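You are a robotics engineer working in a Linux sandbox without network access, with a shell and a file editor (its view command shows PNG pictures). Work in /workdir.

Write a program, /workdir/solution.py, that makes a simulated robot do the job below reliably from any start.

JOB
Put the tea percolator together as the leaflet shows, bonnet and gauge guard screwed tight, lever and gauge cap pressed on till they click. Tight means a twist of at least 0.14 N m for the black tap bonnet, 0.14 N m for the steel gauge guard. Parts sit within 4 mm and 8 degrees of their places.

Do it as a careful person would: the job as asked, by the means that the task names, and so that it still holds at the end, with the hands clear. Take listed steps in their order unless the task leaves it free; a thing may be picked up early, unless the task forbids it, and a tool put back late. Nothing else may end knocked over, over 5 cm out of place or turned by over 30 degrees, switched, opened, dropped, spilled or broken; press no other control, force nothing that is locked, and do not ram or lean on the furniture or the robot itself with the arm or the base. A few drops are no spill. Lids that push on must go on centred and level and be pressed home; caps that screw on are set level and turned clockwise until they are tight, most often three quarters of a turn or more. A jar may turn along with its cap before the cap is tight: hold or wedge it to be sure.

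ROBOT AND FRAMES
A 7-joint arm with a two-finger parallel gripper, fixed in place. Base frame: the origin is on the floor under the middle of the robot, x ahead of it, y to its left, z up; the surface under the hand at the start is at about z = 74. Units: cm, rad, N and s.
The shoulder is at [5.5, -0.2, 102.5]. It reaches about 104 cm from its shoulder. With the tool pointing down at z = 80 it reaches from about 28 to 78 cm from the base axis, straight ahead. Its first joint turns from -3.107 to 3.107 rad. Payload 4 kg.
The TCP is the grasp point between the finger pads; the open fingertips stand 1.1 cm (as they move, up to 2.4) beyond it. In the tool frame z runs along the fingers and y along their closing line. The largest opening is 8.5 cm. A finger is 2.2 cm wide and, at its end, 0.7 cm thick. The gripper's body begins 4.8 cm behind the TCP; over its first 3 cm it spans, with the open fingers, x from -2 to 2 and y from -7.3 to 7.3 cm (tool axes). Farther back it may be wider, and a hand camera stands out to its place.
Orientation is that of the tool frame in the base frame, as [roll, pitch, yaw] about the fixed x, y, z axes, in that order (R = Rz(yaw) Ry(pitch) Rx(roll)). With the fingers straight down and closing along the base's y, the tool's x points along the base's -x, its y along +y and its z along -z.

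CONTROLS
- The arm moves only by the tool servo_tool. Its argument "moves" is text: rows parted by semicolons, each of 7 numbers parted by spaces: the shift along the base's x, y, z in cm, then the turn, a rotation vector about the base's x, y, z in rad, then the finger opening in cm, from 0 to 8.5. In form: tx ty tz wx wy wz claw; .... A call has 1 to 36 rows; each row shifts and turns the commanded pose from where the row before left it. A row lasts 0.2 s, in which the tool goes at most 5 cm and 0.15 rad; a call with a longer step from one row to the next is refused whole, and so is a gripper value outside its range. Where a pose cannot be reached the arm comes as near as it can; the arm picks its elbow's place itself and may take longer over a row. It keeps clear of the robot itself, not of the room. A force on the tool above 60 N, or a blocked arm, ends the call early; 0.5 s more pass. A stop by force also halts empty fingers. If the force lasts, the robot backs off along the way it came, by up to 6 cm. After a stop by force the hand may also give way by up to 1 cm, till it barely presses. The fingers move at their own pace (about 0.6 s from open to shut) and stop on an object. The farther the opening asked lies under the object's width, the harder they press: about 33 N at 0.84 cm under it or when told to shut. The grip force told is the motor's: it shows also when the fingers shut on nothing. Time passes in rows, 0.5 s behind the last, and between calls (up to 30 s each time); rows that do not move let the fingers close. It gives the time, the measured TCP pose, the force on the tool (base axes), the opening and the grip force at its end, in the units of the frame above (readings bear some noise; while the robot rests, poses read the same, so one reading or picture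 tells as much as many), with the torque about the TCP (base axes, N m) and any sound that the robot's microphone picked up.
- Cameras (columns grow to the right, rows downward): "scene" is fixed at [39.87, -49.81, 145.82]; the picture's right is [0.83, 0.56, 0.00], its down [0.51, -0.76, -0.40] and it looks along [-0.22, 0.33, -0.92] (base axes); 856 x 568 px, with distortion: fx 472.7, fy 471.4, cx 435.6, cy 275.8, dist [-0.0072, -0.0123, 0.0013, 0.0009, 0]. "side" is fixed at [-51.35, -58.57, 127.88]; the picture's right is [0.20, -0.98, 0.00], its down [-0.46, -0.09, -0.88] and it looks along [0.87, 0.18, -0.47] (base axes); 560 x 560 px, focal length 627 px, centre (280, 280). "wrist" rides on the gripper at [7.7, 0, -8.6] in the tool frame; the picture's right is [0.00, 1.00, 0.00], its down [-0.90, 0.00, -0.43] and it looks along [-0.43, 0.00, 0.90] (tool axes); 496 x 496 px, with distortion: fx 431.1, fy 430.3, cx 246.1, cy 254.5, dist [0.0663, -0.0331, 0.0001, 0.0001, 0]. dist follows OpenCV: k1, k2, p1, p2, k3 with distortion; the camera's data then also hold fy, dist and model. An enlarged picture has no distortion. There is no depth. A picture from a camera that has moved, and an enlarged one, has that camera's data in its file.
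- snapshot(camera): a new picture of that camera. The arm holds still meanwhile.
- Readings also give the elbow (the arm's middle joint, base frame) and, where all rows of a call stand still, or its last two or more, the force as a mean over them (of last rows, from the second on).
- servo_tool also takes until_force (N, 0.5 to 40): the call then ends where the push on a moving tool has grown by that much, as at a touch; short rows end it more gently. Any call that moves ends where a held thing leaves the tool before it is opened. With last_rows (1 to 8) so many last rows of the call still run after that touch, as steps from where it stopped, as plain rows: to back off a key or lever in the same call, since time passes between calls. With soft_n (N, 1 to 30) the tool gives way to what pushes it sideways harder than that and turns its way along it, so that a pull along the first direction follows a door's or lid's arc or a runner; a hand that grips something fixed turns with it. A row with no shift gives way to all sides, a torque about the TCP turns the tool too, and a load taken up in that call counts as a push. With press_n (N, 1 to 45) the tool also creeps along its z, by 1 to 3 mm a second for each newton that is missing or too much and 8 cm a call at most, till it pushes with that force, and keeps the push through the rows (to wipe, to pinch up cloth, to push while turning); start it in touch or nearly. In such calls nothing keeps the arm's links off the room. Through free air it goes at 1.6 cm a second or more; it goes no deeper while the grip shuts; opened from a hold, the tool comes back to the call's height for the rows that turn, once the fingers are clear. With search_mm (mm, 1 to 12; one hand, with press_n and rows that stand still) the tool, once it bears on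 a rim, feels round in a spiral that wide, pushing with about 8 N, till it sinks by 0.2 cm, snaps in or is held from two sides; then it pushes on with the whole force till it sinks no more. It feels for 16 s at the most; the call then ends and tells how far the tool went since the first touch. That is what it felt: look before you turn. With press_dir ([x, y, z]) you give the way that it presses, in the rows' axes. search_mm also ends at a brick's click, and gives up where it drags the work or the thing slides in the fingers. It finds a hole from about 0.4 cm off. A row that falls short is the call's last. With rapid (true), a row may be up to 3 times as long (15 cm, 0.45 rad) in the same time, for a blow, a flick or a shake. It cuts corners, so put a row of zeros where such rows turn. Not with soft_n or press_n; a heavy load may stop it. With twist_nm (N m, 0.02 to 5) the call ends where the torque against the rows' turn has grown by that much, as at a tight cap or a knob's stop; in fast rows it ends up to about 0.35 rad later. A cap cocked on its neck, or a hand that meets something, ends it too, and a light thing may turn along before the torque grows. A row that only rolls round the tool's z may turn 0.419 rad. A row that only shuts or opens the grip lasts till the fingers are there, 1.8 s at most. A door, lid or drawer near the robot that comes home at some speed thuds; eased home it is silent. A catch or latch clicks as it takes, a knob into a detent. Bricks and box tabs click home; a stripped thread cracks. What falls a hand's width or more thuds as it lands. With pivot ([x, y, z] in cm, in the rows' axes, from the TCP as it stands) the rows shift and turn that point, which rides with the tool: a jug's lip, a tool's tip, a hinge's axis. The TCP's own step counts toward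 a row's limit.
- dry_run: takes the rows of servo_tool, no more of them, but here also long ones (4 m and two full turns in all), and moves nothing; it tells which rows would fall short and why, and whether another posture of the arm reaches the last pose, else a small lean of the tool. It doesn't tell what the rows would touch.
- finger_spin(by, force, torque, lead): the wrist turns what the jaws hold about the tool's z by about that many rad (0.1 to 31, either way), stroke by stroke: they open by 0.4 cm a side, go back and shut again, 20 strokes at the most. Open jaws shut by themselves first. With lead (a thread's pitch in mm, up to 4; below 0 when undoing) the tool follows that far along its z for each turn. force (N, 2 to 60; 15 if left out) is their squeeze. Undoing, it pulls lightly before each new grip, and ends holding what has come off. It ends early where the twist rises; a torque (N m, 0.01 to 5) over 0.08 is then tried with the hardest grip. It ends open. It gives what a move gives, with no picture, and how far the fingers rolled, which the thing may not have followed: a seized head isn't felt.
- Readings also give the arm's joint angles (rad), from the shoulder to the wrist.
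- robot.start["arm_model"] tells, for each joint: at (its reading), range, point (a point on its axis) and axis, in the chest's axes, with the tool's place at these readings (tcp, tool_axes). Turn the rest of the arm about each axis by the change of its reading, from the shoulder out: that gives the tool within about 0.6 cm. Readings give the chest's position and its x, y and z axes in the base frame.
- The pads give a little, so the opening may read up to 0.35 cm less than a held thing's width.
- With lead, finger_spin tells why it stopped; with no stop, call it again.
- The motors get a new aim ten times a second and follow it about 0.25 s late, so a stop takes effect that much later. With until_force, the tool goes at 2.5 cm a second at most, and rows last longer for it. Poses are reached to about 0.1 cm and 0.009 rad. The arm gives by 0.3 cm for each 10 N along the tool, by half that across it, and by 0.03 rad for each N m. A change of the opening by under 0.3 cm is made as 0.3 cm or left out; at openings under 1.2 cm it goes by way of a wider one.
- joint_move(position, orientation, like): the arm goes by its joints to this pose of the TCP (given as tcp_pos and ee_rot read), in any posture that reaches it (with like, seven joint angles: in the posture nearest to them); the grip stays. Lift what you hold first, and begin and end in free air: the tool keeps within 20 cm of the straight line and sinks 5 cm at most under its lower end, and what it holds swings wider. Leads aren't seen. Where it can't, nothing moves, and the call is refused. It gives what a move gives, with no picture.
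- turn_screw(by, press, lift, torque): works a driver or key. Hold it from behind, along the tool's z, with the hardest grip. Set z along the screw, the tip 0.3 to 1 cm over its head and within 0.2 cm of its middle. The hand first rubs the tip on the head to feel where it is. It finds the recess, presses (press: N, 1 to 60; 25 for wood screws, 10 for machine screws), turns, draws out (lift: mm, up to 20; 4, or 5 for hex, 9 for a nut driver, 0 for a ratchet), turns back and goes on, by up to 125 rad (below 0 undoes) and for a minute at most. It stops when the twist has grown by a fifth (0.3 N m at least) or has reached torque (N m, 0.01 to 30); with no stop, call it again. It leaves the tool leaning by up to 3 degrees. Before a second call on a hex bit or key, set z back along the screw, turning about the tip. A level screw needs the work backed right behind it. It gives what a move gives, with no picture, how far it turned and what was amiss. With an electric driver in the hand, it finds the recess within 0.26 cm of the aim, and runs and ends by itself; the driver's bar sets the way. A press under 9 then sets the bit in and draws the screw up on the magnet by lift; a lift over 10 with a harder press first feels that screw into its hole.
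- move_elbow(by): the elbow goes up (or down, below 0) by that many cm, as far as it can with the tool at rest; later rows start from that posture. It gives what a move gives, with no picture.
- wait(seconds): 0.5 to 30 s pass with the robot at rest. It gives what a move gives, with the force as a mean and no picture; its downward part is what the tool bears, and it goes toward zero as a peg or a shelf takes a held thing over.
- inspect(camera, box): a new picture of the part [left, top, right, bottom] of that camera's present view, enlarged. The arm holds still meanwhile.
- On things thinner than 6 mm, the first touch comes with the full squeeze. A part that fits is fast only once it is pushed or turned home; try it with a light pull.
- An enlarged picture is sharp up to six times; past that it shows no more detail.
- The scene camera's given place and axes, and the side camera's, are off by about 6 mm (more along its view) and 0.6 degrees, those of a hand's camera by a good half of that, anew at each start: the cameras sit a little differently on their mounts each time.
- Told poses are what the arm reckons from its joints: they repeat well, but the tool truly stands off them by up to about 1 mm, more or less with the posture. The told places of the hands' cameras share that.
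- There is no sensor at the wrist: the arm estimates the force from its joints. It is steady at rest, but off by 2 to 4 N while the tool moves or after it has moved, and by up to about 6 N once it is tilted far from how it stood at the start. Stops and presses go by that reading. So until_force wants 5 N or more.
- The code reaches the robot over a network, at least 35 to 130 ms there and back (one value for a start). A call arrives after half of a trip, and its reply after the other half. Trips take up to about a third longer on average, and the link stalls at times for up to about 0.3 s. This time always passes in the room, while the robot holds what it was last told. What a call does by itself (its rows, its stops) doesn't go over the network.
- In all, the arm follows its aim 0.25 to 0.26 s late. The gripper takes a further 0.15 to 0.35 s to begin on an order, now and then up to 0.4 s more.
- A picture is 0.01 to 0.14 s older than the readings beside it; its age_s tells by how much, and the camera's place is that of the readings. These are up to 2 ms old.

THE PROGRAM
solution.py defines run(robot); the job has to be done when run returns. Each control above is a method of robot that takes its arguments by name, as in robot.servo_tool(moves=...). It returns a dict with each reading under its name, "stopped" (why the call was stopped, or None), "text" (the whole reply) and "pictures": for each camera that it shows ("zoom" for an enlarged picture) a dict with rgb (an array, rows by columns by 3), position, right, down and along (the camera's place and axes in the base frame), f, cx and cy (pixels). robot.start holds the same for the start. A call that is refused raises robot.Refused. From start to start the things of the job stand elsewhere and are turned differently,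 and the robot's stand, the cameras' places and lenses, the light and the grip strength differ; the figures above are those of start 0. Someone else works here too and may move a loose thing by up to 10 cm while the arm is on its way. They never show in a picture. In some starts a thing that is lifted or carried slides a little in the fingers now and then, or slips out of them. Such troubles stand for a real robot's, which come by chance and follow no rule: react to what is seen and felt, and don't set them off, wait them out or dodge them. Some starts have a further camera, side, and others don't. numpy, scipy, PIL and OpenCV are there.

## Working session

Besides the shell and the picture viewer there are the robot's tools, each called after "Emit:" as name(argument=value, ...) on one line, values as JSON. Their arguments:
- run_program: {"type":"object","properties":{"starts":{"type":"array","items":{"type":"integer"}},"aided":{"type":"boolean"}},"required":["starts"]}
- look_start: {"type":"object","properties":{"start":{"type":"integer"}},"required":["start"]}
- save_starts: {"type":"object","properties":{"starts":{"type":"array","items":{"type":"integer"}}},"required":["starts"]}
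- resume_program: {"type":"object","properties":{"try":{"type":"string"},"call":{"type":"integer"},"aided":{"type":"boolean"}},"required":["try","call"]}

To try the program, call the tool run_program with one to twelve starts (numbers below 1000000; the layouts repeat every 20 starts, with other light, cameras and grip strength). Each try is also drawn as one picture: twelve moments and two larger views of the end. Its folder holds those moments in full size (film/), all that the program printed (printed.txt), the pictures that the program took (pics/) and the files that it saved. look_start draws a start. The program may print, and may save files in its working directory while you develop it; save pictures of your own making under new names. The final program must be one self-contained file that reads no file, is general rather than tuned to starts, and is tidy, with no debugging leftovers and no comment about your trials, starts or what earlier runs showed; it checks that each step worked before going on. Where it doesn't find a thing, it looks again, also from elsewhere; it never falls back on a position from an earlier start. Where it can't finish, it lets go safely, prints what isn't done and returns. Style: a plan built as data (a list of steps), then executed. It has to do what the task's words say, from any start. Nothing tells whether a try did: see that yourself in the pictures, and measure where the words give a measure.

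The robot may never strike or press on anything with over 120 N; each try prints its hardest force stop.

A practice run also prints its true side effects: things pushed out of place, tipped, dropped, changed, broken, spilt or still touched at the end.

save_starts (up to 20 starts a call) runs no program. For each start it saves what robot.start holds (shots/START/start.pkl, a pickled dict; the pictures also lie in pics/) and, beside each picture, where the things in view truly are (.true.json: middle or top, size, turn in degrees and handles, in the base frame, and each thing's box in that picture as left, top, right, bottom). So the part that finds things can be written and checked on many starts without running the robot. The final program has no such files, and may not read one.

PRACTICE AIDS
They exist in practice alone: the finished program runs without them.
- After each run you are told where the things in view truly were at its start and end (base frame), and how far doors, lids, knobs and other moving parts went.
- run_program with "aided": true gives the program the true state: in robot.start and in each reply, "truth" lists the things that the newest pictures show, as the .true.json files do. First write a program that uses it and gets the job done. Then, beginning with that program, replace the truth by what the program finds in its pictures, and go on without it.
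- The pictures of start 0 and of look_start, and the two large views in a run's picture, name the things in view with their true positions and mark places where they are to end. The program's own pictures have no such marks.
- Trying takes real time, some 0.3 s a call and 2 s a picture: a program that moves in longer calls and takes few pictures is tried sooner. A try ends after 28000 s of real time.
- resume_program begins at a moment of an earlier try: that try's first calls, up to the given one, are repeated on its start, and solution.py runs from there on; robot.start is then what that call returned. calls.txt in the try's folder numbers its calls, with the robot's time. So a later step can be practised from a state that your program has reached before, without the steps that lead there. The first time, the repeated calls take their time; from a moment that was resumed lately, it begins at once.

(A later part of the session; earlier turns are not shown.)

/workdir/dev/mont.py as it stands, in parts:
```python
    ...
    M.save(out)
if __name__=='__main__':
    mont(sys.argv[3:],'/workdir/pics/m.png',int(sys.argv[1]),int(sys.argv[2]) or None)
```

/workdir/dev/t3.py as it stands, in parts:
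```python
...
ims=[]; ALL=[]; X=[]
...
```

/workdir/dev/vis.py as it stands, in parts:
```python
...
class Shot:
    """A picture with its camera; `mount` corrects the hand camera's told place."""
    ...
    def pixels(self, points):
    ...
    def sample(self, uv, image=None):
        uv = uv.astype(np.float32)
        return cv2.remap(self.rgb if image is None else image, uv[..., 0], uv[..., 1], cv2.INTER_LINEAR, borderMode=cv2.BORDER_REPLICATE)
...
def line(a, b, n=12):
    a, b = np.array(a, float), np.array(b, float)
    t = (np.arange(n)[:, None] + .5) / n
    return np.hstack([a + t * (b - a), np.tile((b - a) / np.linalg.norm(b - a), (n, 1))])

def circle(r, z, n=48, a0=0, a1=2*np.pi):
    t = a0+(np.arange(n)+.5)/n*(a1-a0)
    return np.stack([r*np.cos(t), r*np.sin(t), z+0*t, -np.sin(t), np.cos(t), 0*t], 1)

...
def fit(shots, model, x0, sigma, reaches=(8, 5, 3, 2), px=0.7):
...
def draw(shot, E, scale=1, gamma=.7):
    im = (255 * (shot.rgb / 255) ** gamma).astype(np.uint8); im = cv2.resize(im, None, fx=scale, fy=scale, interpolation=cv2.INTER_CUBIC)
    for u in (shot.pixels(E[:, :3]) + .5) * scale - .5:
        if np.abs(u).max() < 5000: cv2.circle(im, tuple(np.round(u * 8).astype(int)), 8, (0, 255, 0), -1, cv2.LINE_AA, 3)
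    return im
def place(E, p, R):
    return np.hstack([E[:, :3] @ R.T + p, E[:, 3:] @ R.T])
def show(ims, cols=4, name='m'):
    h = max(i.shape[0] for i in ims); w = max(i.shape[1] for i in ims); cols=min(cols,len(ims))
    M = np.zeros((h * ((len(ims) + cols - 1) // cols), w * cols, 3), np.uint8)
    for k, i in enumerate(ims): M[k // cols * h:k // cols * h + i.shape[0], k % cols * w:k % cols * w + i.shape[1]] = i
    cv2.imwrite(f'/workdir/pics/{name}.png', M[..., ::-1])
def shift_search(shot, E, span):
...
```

Emit:
run_program(starts=[1])

```text
start 1: the program ran to its end; ended at 114 s after 66 calls; force stops 0; side effects: none; picture: runs/007_start1/film.png
truly, at the start (base frame, cm): tea percolator middle [39.5, 9.0, 85.2], turned -90.0 degrees; white valve cup middle [54.5, -9.0, 75.9], turned -90.0 degrees; brass plunger middle [29.5, -10.0, 77.2], turned -90.0 degrees; orange gauge seal middle [54.2, -29.3, 75.2], turned -90.0 degrees; clear gauge tube middle [29.5, -16.0, 78.7], turned -90.0 degrees; steel riser stem middle [29.8, -27.0, 80.8], turned -90.0 degrees; steel tea basket middle [52.5, 44.0, 76.4], turned -90.0 degrees; steel basket cover middle [52.5, 30.0, 75.7], turned -90.0 degrees; percolator lid middle [35.0, 37.0, 76.8], turned -90.0 degrees; grey drip pan middle [44.0, -13.5, 75.4], turned -90.0 degrees; black tap bonnet middle [54.0, -16.5, 75.8], turned -90.0 degrees; red tap lever middle [54.2, -23.0, 77.5], turned -90.0 degrees; steel gauge guard middle [37.5, -22.5, 78.9], turned -90.0 degrees; blue gauge cap middle [37.5, -29.2, 75.9], turned -90.0 degrees; teal parts tray middle [42.0, 37.0, 74.7], turned -90.0 degrees
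truly, at the end (base frame, cm): tea percolator middle [39.5, 9.0, 85.2], turned -90.0 degrees; white valve cup middle [54.5, -9.0, 75.9], turned -90.0 degrees; brass plunger middle [29.5, -10.0, 77.2], turned -90.0 degrees; orange gauge seal middle [54.2, -29.3, 75.2], turned -90.0 degrees; clear gauge tube middle [29.5, -16.0, 78.7], turned -90.0 degrees; steel riser stem middle [29.8, -27.0, 80.8], turned -90.0 degrees; steel tea basket middle [52.5, 44.0, 76.4], turned -90.0 degrees; steel basket cover middle [52.5, 30.0, 75.7], turned -90.0 degrees; percolator lid middle [35.0, 37.0, 76.8], turned -90.0 degrees; grey drip pan middle [44.0, -13.5, 75.4], turned -90.0 degrees; black tap bonnet middle [54.0, -16.5, 75.8], turned -90.0 degrees; red tap lever middle [54.2, -23.0, 77.5], turned -90.0 degrees; steel gauge guard middle [37.5, -22.5, 78.9], turned -90.0 degrees; blue gauge cap middle [37.5, -29.2, 75.9], turned -90.0 degrees; teal parts tray middle [42.0, 37.0, 74.7], turned -90.0 degrees; leaflet middle [86.1, 41.1, 87.3], turned -94.0 degrees
calib [ 7.594 -0.192 -8.535] [-0.4293  0.0051  0.9032] 1.7 [np.float64(1.29), np.float64(1.59), np.float64(0.24), np.float64(0.19)]
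```

```bash
cd /workdir/dev; grep -E "w 4.9|w 5" ../runs/007_start1/log.txt | cut -c1-200; cat > t8.py <<'E'
from vis import *
import pickle
S=pickle.load(open('/workdir/runs/007_start1/shots.pkl','rb'))
def plane(s,o,a,b,ra,rb,res,step=1,gam=.55):
    A,B=np.meshgrid(np.arange(*ra,res),np.arange(rb[1],rb[0],-res))
    im=s.sample(s.pixels(o+A[...,None]*a+B[...,None]*b)); im=(255*(im/255)**gam).astype(np.uint8); g=im.copy()
    for x in np.arange(np.ceil(ra[0]/step)*step,ra[1],step):
        u=int(round((x-ra[0])/res)); cv2.line(g,(u,0),(u,2000),(255,255,0)); cv2.putText(im,'%g'%x,(u+2,12),0,.4,(255,255,0)); cv2.putText(g,'%g'%x,(u+2,12),0,.4,(255,255,0))
    for y in np.arange(np.ceil(rb[0]/step)*step,rb[1],step):
        v=int(round((rb[1]-y)/res)); cv2.line(g,(0,v),(2000,v),(255,255,0)); cv2.putText(im,'%g'%y,(2,v-2),0,.4,(255,255,0)); cv2.putText(g,'%g'%y,(2,v-2),0,.4,(255,255,0))
    return cv2.addWeighted(im,.75,g,.25,0)
if __name__=='__main__':
    H=[s for s in S if s['tag']=='hand']; ims=[]
    for i in (2,3,4,5):
        d=H[i]; s=Shot(d); ims.append(plane(s,d['p'],d['R'][:,0 if i<3 else 1],-d['R'][:,2],(-11,12) if i<3 else (-8.5,8.5),(-4,20),.03))
    show([np.hstack(ims)])
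E
python3 t8.py
```

```text
go [ 42. -15. 110.] err [-0.02  0.   -0.03] [-0.002 -0.002 -0.003] F [1.1, 1.1, 1.9] M [-0.11, 0.32, -0.08] w 5.04 0.1 q [-0.38  0.18  0.02  1.48 -0.    1.48 -1.17] t 12.7
go [ 42. -15. 110.] err [-0.02  0.   -0.03] [-0.002 -0.002 -0.003] F [1.0, 1.1, 1.9] M [-0.11, 0.32, -0.06] w 5.04 0.1 q [-0.38  0.18  0.02  1.48 -0.    1.48 -1.17] t 13.5
```

View /workdir/pics/m.png

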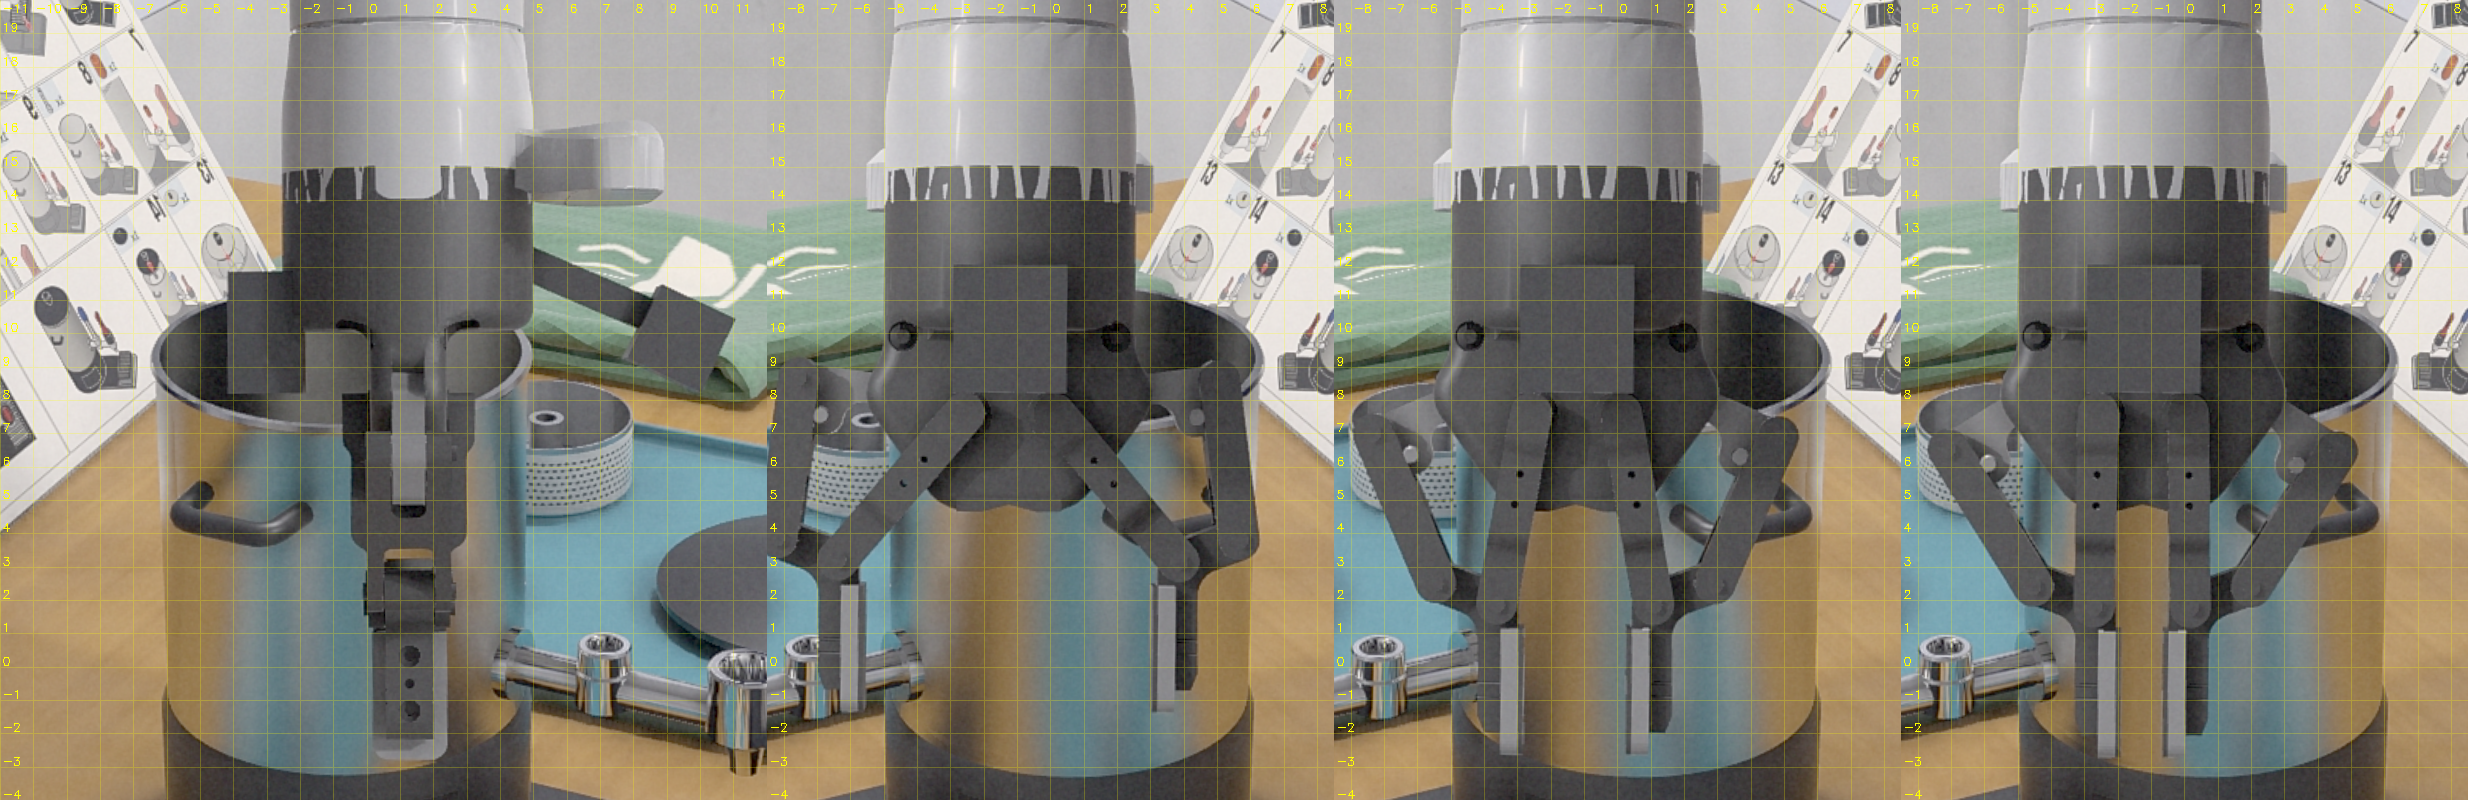

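```bash
cd /workdir/dev; cat > t9.py <<'E'
from t8 import *
pos=dict(cup=[54.5,-9],bonnet=[54,-16.5],lever=[54.25,-23],seal=[54.2,-29.3],cap=[37.5,-29.2],stem=[29.8,-27],guard=[37.5,-22.5],tube=[29.5,-16],plunger=[29.5,-10],pan=[44,-13.5],lid=[35,37],basket=[52.5,44],cover=[52.5,30])
H=dict(cup=3,bonnet=2.8,lever=6.2,seal=1.6,cap=3.1,stem=12.8,guard=9,tube=8.6,plunger=5.6,lid=4.9,basket=4,cover=2.6,pan=2)
W=dict(cup=1.9,bonnet=4,lever=2.5,seal=1.2,cap=2.8,stem=4.8,guard=3,tube=1.2,plunger=1.2,lid=15.6,basket=9.1,cover=9.4,pan=11)
ims=[]
for d in S:
    n=d['tag']
    if n in pos:
        s=Shot(d); o=np.array([*pos[n],74.4]); v=s.eye-o; a=np.cross([0,0,1],v); a/=np.linalg.norm(a); el=np.degrees(np.arctan2(v[2],np.hypot(*v[:2])))
        if el>75: 
            k=max(W[n]/2+1,1); im=plane(s,o+[0,0,H[n]/2],np.array([1.,0,0]),np.array([0,1.,0]),(-k,k),(-k,k),2*k/480,1,.8)
        else:
            k=max(H[n]/2+W[n]*.6,W[n]/2+.5)+.2; im=plane(s,o,a,np.array([0,0,1.]),(-k,k),(H[n]/2-k,H[n]/2+k),2*k/480,.5 if k<4.5 else 1,.8)
        cv2.putText(im,'%s el %d'%(n,el),(330,470),0,.5,(255,255,255)); ims.append(im)
show(ims[:10],5); show(ims[10:],4,'m1')
E
python3 t9.py
```

```text
(no output)
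```

View /workdir/pics/m.png

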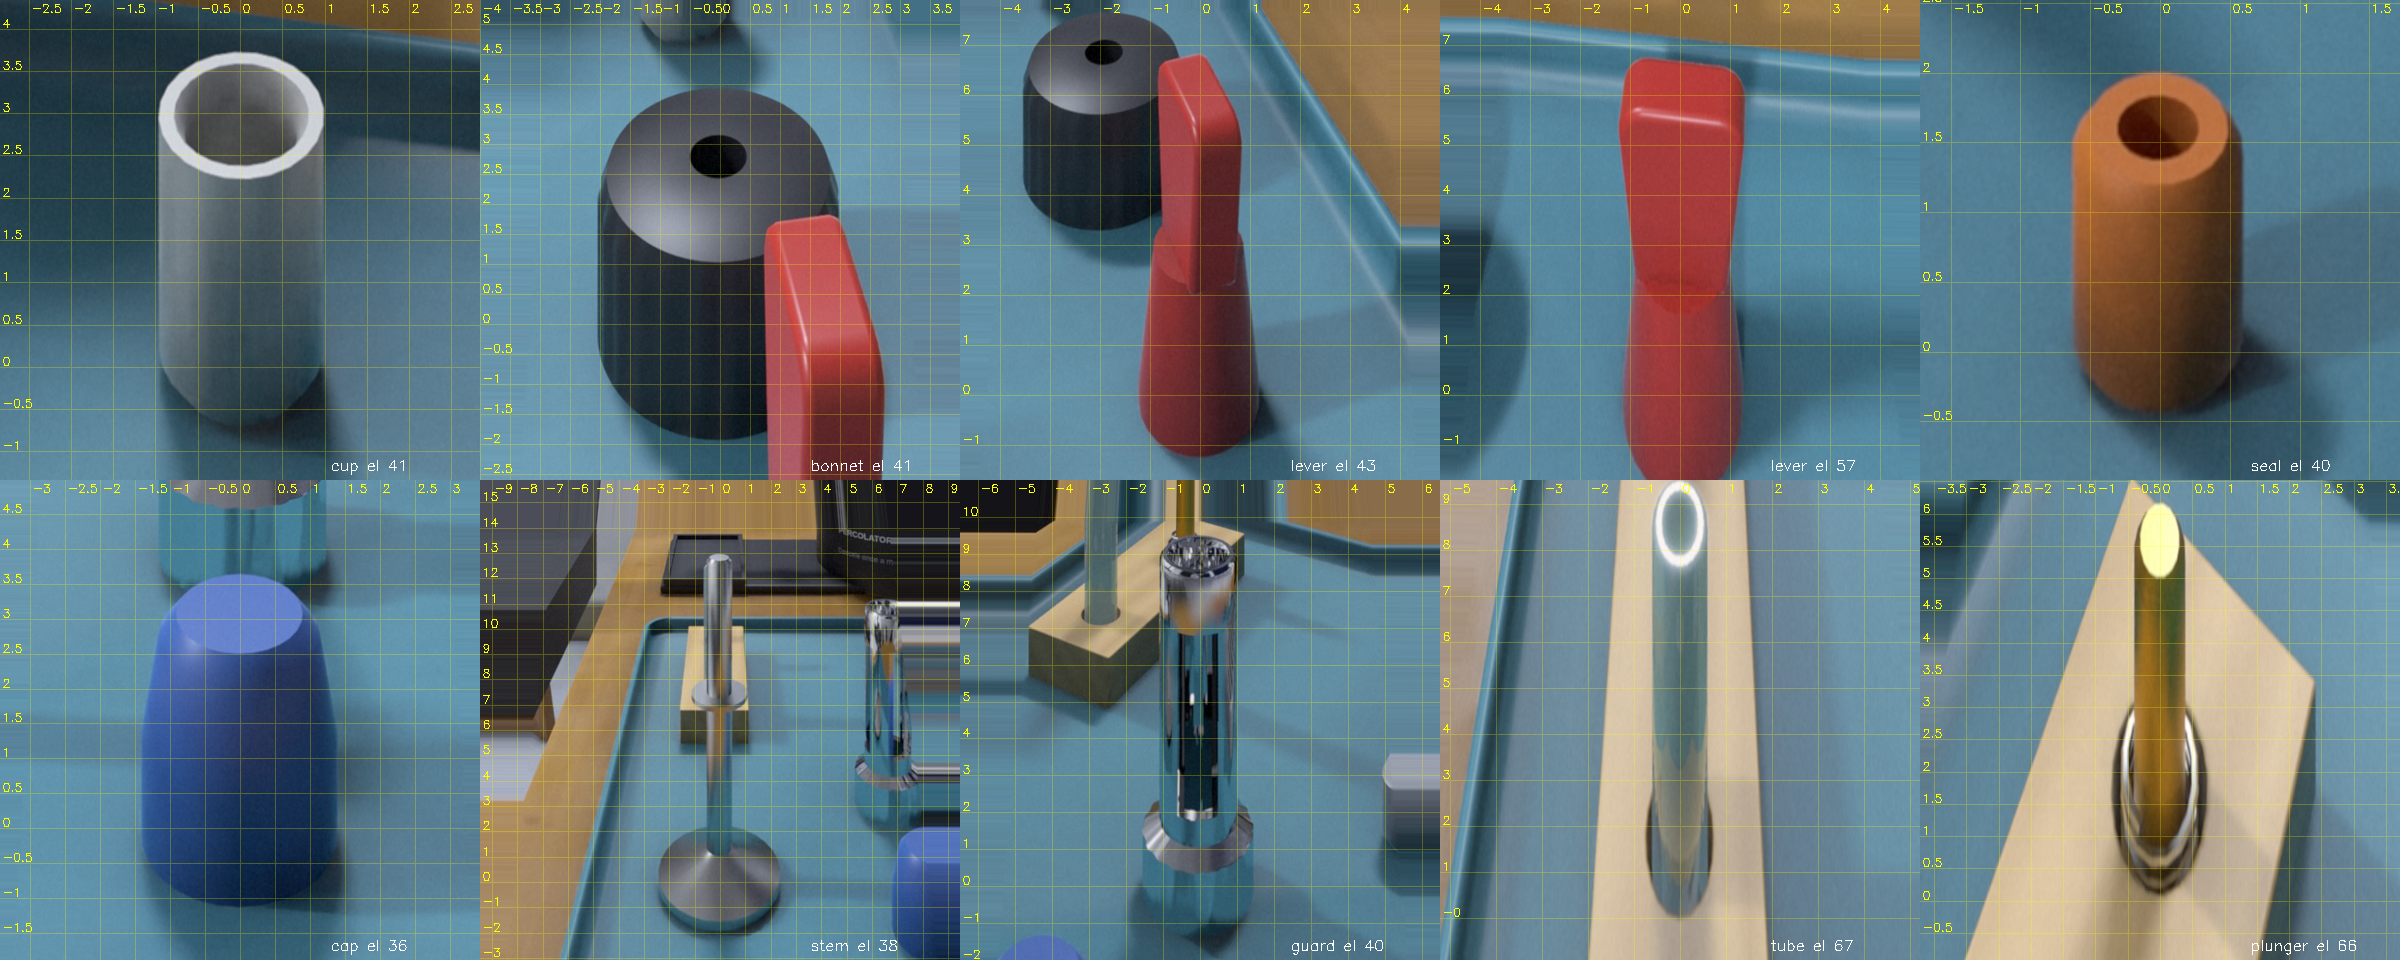

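View /workdir/pics/m1.png

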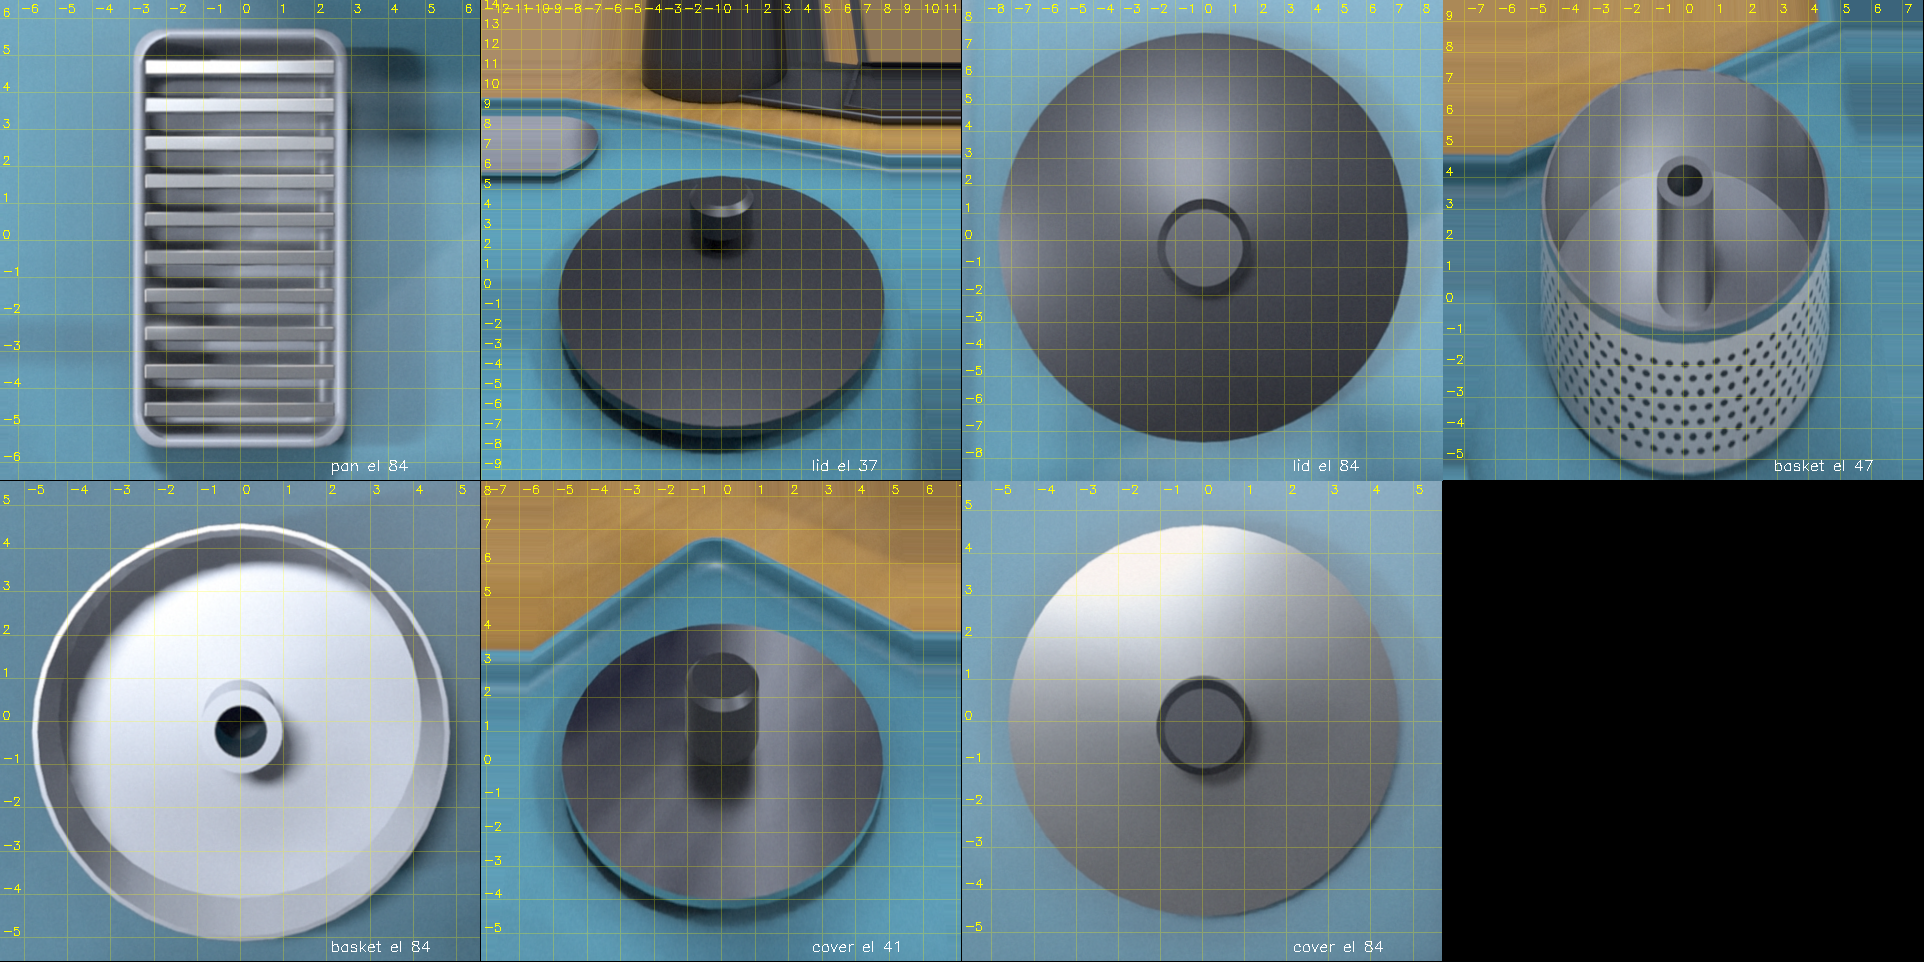

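```bash
cd /workdir/dev; cat > mod.py <<'E'
def lathe(profile, eye, holes=(), n=48):
    """The edges of a turned shape that show from `eye` (in the shape's own frame)."""
    P = np.array(profile, float); rho, phi = np.hypot(eye[0], eye[1]), np.arctan2(eye[1], eye[0])
    E = [circle(r, z, n) for r, z in P]
    for (r0, z0), (r1, z1) in zip(P, P[1:]):
        if z1 - z0 > .5:
            c = (r0 + (eye[2] - z0) * (r1 - r0) / (z1 - z0)) / max(rho, 1e-6)
            if abs(c) < .98:
                for a in (phi + np.arccos(c), phi - np.arccos(c)):
                    E.append(line([r0*np.cos(a), r0*np.sin(a), z0], [r1*np.cos(a), r1*np.sin(a), z1], int(min(20, 4 + 4*(z1-z0)))))
    E = np.vstack(E)
    ray = eye - E[:, :3]; ray /= np.linalg.norm(ray, axis=1, keepdims=True)
    Q = E[:, None, :3] + ray[:, None] * np.geomspace(.06, 16, 40)[None, :, None]
    hidden = (np.hypot(Q[..., 0], Q[..., 1]) < np.interp(Q[..., 2], P[:, 1] + 1e-4*np.arange(len(P)), P[:, 0], 0, 0) - .012).any(1)
    return np.vstack([E[~hidden]] + [circle(r, z, n) for r, z in holes])
PROF=dict(
 cup=([(.8,0),(.97,.3),(.97,3)],[(.79,3)]),
 bonnet=([(2,0),(2,2.2),(1.87,2.5)],[(.46,2.8)]),
 seal=([(.48,0),(.61,.15),(.61,1.45),(.48,1.6)],[(.29,1.6)]),
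 cap=([(1.4,0),(1.4,1.2),(1.15,2.8),(.9,3.1)],[]),
 stem=([(2.4,0),(2.4,.35),(.5,1.5),(.5,7.4),(1.1,7.4),(1.1,7.6),(.5,7.6),(.5,12.6),(.38,12.8)],[]),
 guard=([(1.5,0),(1.5,1.4),(1.03,1.8),(1.03,8.9),(.95,9)],[(.78,9)]),
 tube=([(.6,1.7),(.6,8.5),(.53,8.6)],[(.38,8.6)]),
 plunger=([(.39,2),(.39,5.45),(.3,5.6)],[]),
 lid=([(7.8,1.0),(1.5,2.8),(1.55,4.6),(1.35,4.9)],[]),
 basket=([(4.55,0),(4.55,4)],[(4.42,4),(.9,4),(.57,4)]),
 cover=([(4.7,0),(4.7,.3),(1.05,.6),(1.05,2.45),(.9,2.6)],[]),
 lever=([(1.17,0),(.9,2.7)],[]))
E
cat > t10.py <<'E'
from vis import *
import pickle
np.set_printoptions(suppress=True,linewidth=200)
exec(open('mod.py').read())
S=pickle.load(open('/workdir/runs/007_start1/shots.pkl','rb')); S4=pickle.load(open('/workdir/runs/004_start1/shots.pkl','rb'))
d=[d for d in S if d['tag']=='cup'][0]; c=Shot(d); me=d['R'].T@(c.eye-d['p']); ma=d['R'].T@c.axes
def mk(d):
    c=Shot(d); c.eye=d['p']+d['R']@me; c.axes=d['R']@ma; c.tag=d['tag']; return c
A=[mk(d) for d in S+S4]
pos=dict(cup=[54.5,-9],bonnet=[54,-16.5],lever=[54.25,-23],seal=[54.2,-29.3],cap=[37.5,-29.2],stem=[29.8,-27],guard=[37.5,-22.5],tube=[29.5,-16],plunger=[29.5,-10],lid=[35,37],basket=[52.5,44],cover=[52.5,30])
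ims=[]
for n,(pr,ho) in PROF.items():
    sh=[c for c in A if c.tag==n]
    for i,c in enumerate(sh): c.i=i
    o=np.array([*pos[n],74.4]); flat=np.array(pr+ho); k=len(pr)
    # shift each view on its own first
    sf=[]
    for c in sh:
        duv,sc=shift_search(c,place(lathe(pr,c.eye-o,ho),o,np.eye(3)),25); sf.append(c.axes[:,:2]@duv*((o-c.eye)@c.axes[:,2])/c.focal[0])
    def E(x,c):
        f=x[:flat.size].reshape(-1,2); oo=o+sf[c.i]+c.axes[:,:2]@x[flat.size+2*c.i:][:2]
        return f,oo
    x=np.r_[flat.ravel(),np.zeros(2*len(sh))]; sig=np.r_[np.tile([.03,.06],len(flat)),[.05]*2*len(sh)]
    if n in('lid','cover'): sig[:flat.size]*=3
    sig[2*k-1]=1e-3 if n not in('bonnet','lever') else .06
    for it in range(3):
        base=x.copy(); E0=[lathe(E(x,c)[0][:k],c.eye-E(x,c)[1],E(x,c)[0][k:]) for c in sh]; f0=E(x,sh[0])[0]
        # barycentric weights of each edge point on the profile
        W=[]
        for e in E0:
            rz=np.c_[np.hypot(e[:,0],e[:,1]),e[:,2]]; w=np.zeros((len(e),len(f0)))
            for j,q in enumerate(rz):
                dd=np.linalg.norm(f0-q,axis=1)
                if dd.min()<1e-6: w[j,dd.argmin()]=1
                else:
                    m=np.argmax((f0[:k-1,1]<=q[1])&(f0[1:k,1]>q[1])&(f0[1:k,1]-f0[:k-1,1]>.5)); t=(q[1]-f0[m,1])/(f0[m+1,1]-f0[m,1]); w[j,m]=1-t; w[j,m+1]=t
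            W.append(w)
        def model(x,c):
            f,oo=E(x,c); e=E0[c.i].copy(); rz=W[c.i]@f; e[:,:2]*=(rz[:,0]/np.hypot(e[:,0],e[:,1]))[:,None]; e[:,2]=rz[:,1]; e[:,:3]+=oo; return e
        x,er=fit(sh,model,x,sig,(8,4) if it==0 else (3,))
    print(n,np.round(x[:flat.size].reshape(-1,2),2).tolist(),np.round(sf,2).tolist())
    ims+=[draw(c,model(x,c)) for c in sh[:2]]
show([cv2.resize(i,(400,400),interpolation=cv2.INTER_AREA) for i in ims],6)
E
python3 t10.py
```

```text
cup [[0.8, 0.04], [0.97, 0.28], [0.97, 3.0], [0.79, 3.0]] [[0.01, 0.02, 0.02], [-0.04, -0.04, 0.04]]
bonnet [[2.0, -0.08], [2.0, 2.16], [1.86, 2.53], [0.47, 2.73]] [[-0.02, 0.02, 0.02], [-0.05, -0.04, 0.05]]
seal [[0.53, 0.02], [0.6, 0.11], [0.61, 1.46], [0.5, 1.6], [0.29, 1.6]] [[-0.02, 0.01, 0.0], [-0.04, -0.03, 0.04]]
cap [[1.39, -0.02], [1.41, 1.24], [1.15, 2.8], [0.9, 3.1]] [[-0.01, -0.01, -0.01], [-0.0, 0.02, 0.01]]
stem [[2.4, -0.26], [2.4, 0.44], [0.49, 1.37], [0.5, 7.4], [1.08, 7.26], [1.1, 7.49], [0.49, 7.48], [0.51, 12.58], [0.38, 12.8]] [[-0.07, -0.0, 0.0], [0.03, -0.01, -0.0]]
guard [[1.5, -0.02], [1.49, 1.56], [1.05, 1.89], [1.03, 8.94], [0.97, 9.0], [0.84, 9.01]] [[-0.09, 0.02, 0.09], [-0.04, 0.03, 0.01]]
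tube [[0.61, 1.48], [0.6, 8.48], [0.52, 8.6], [0.39, 8.6]] [[-0.02, -0.04, -0.02], [0.02, -0.01, -0.0]]
plunger [[0.41, 1.98], [0.39, 5.43], [0.3, 5.6]] [[-0.02, -0.03, -0.01], [0.03, 0.03, 0.03]]
lid [[7.81, 1.16], [1.56, 2.85], [1.61, 4.57], [1.31, 4.9]] [[0.01, -0.04, 0.06], [0.04, -0.0, 0.0]]
basket [[4.51, -0.21], [4.52, 4.0], [4.41, 3.97], [0.9, 3.87], [0.56, 3.87]] [[-0.04, -0.03, -0.02], [-0.0, -0.05, 0.0]]
cover [[4.58, 0.05], [4.77, 0.31], [1.07, 0.48], [1.1, 2.39], [0.9, 2.6]] [[-0.01, -0.03, 0.02], [0.03, -0.02, 0.0]]
lever [[1.22, 0.05], [0.94, 2.7]] [[-0.03, 0.01, 0.0], [-0.05, -0.06, -0.04], [-0.05, -0.03, 0.05]]
```

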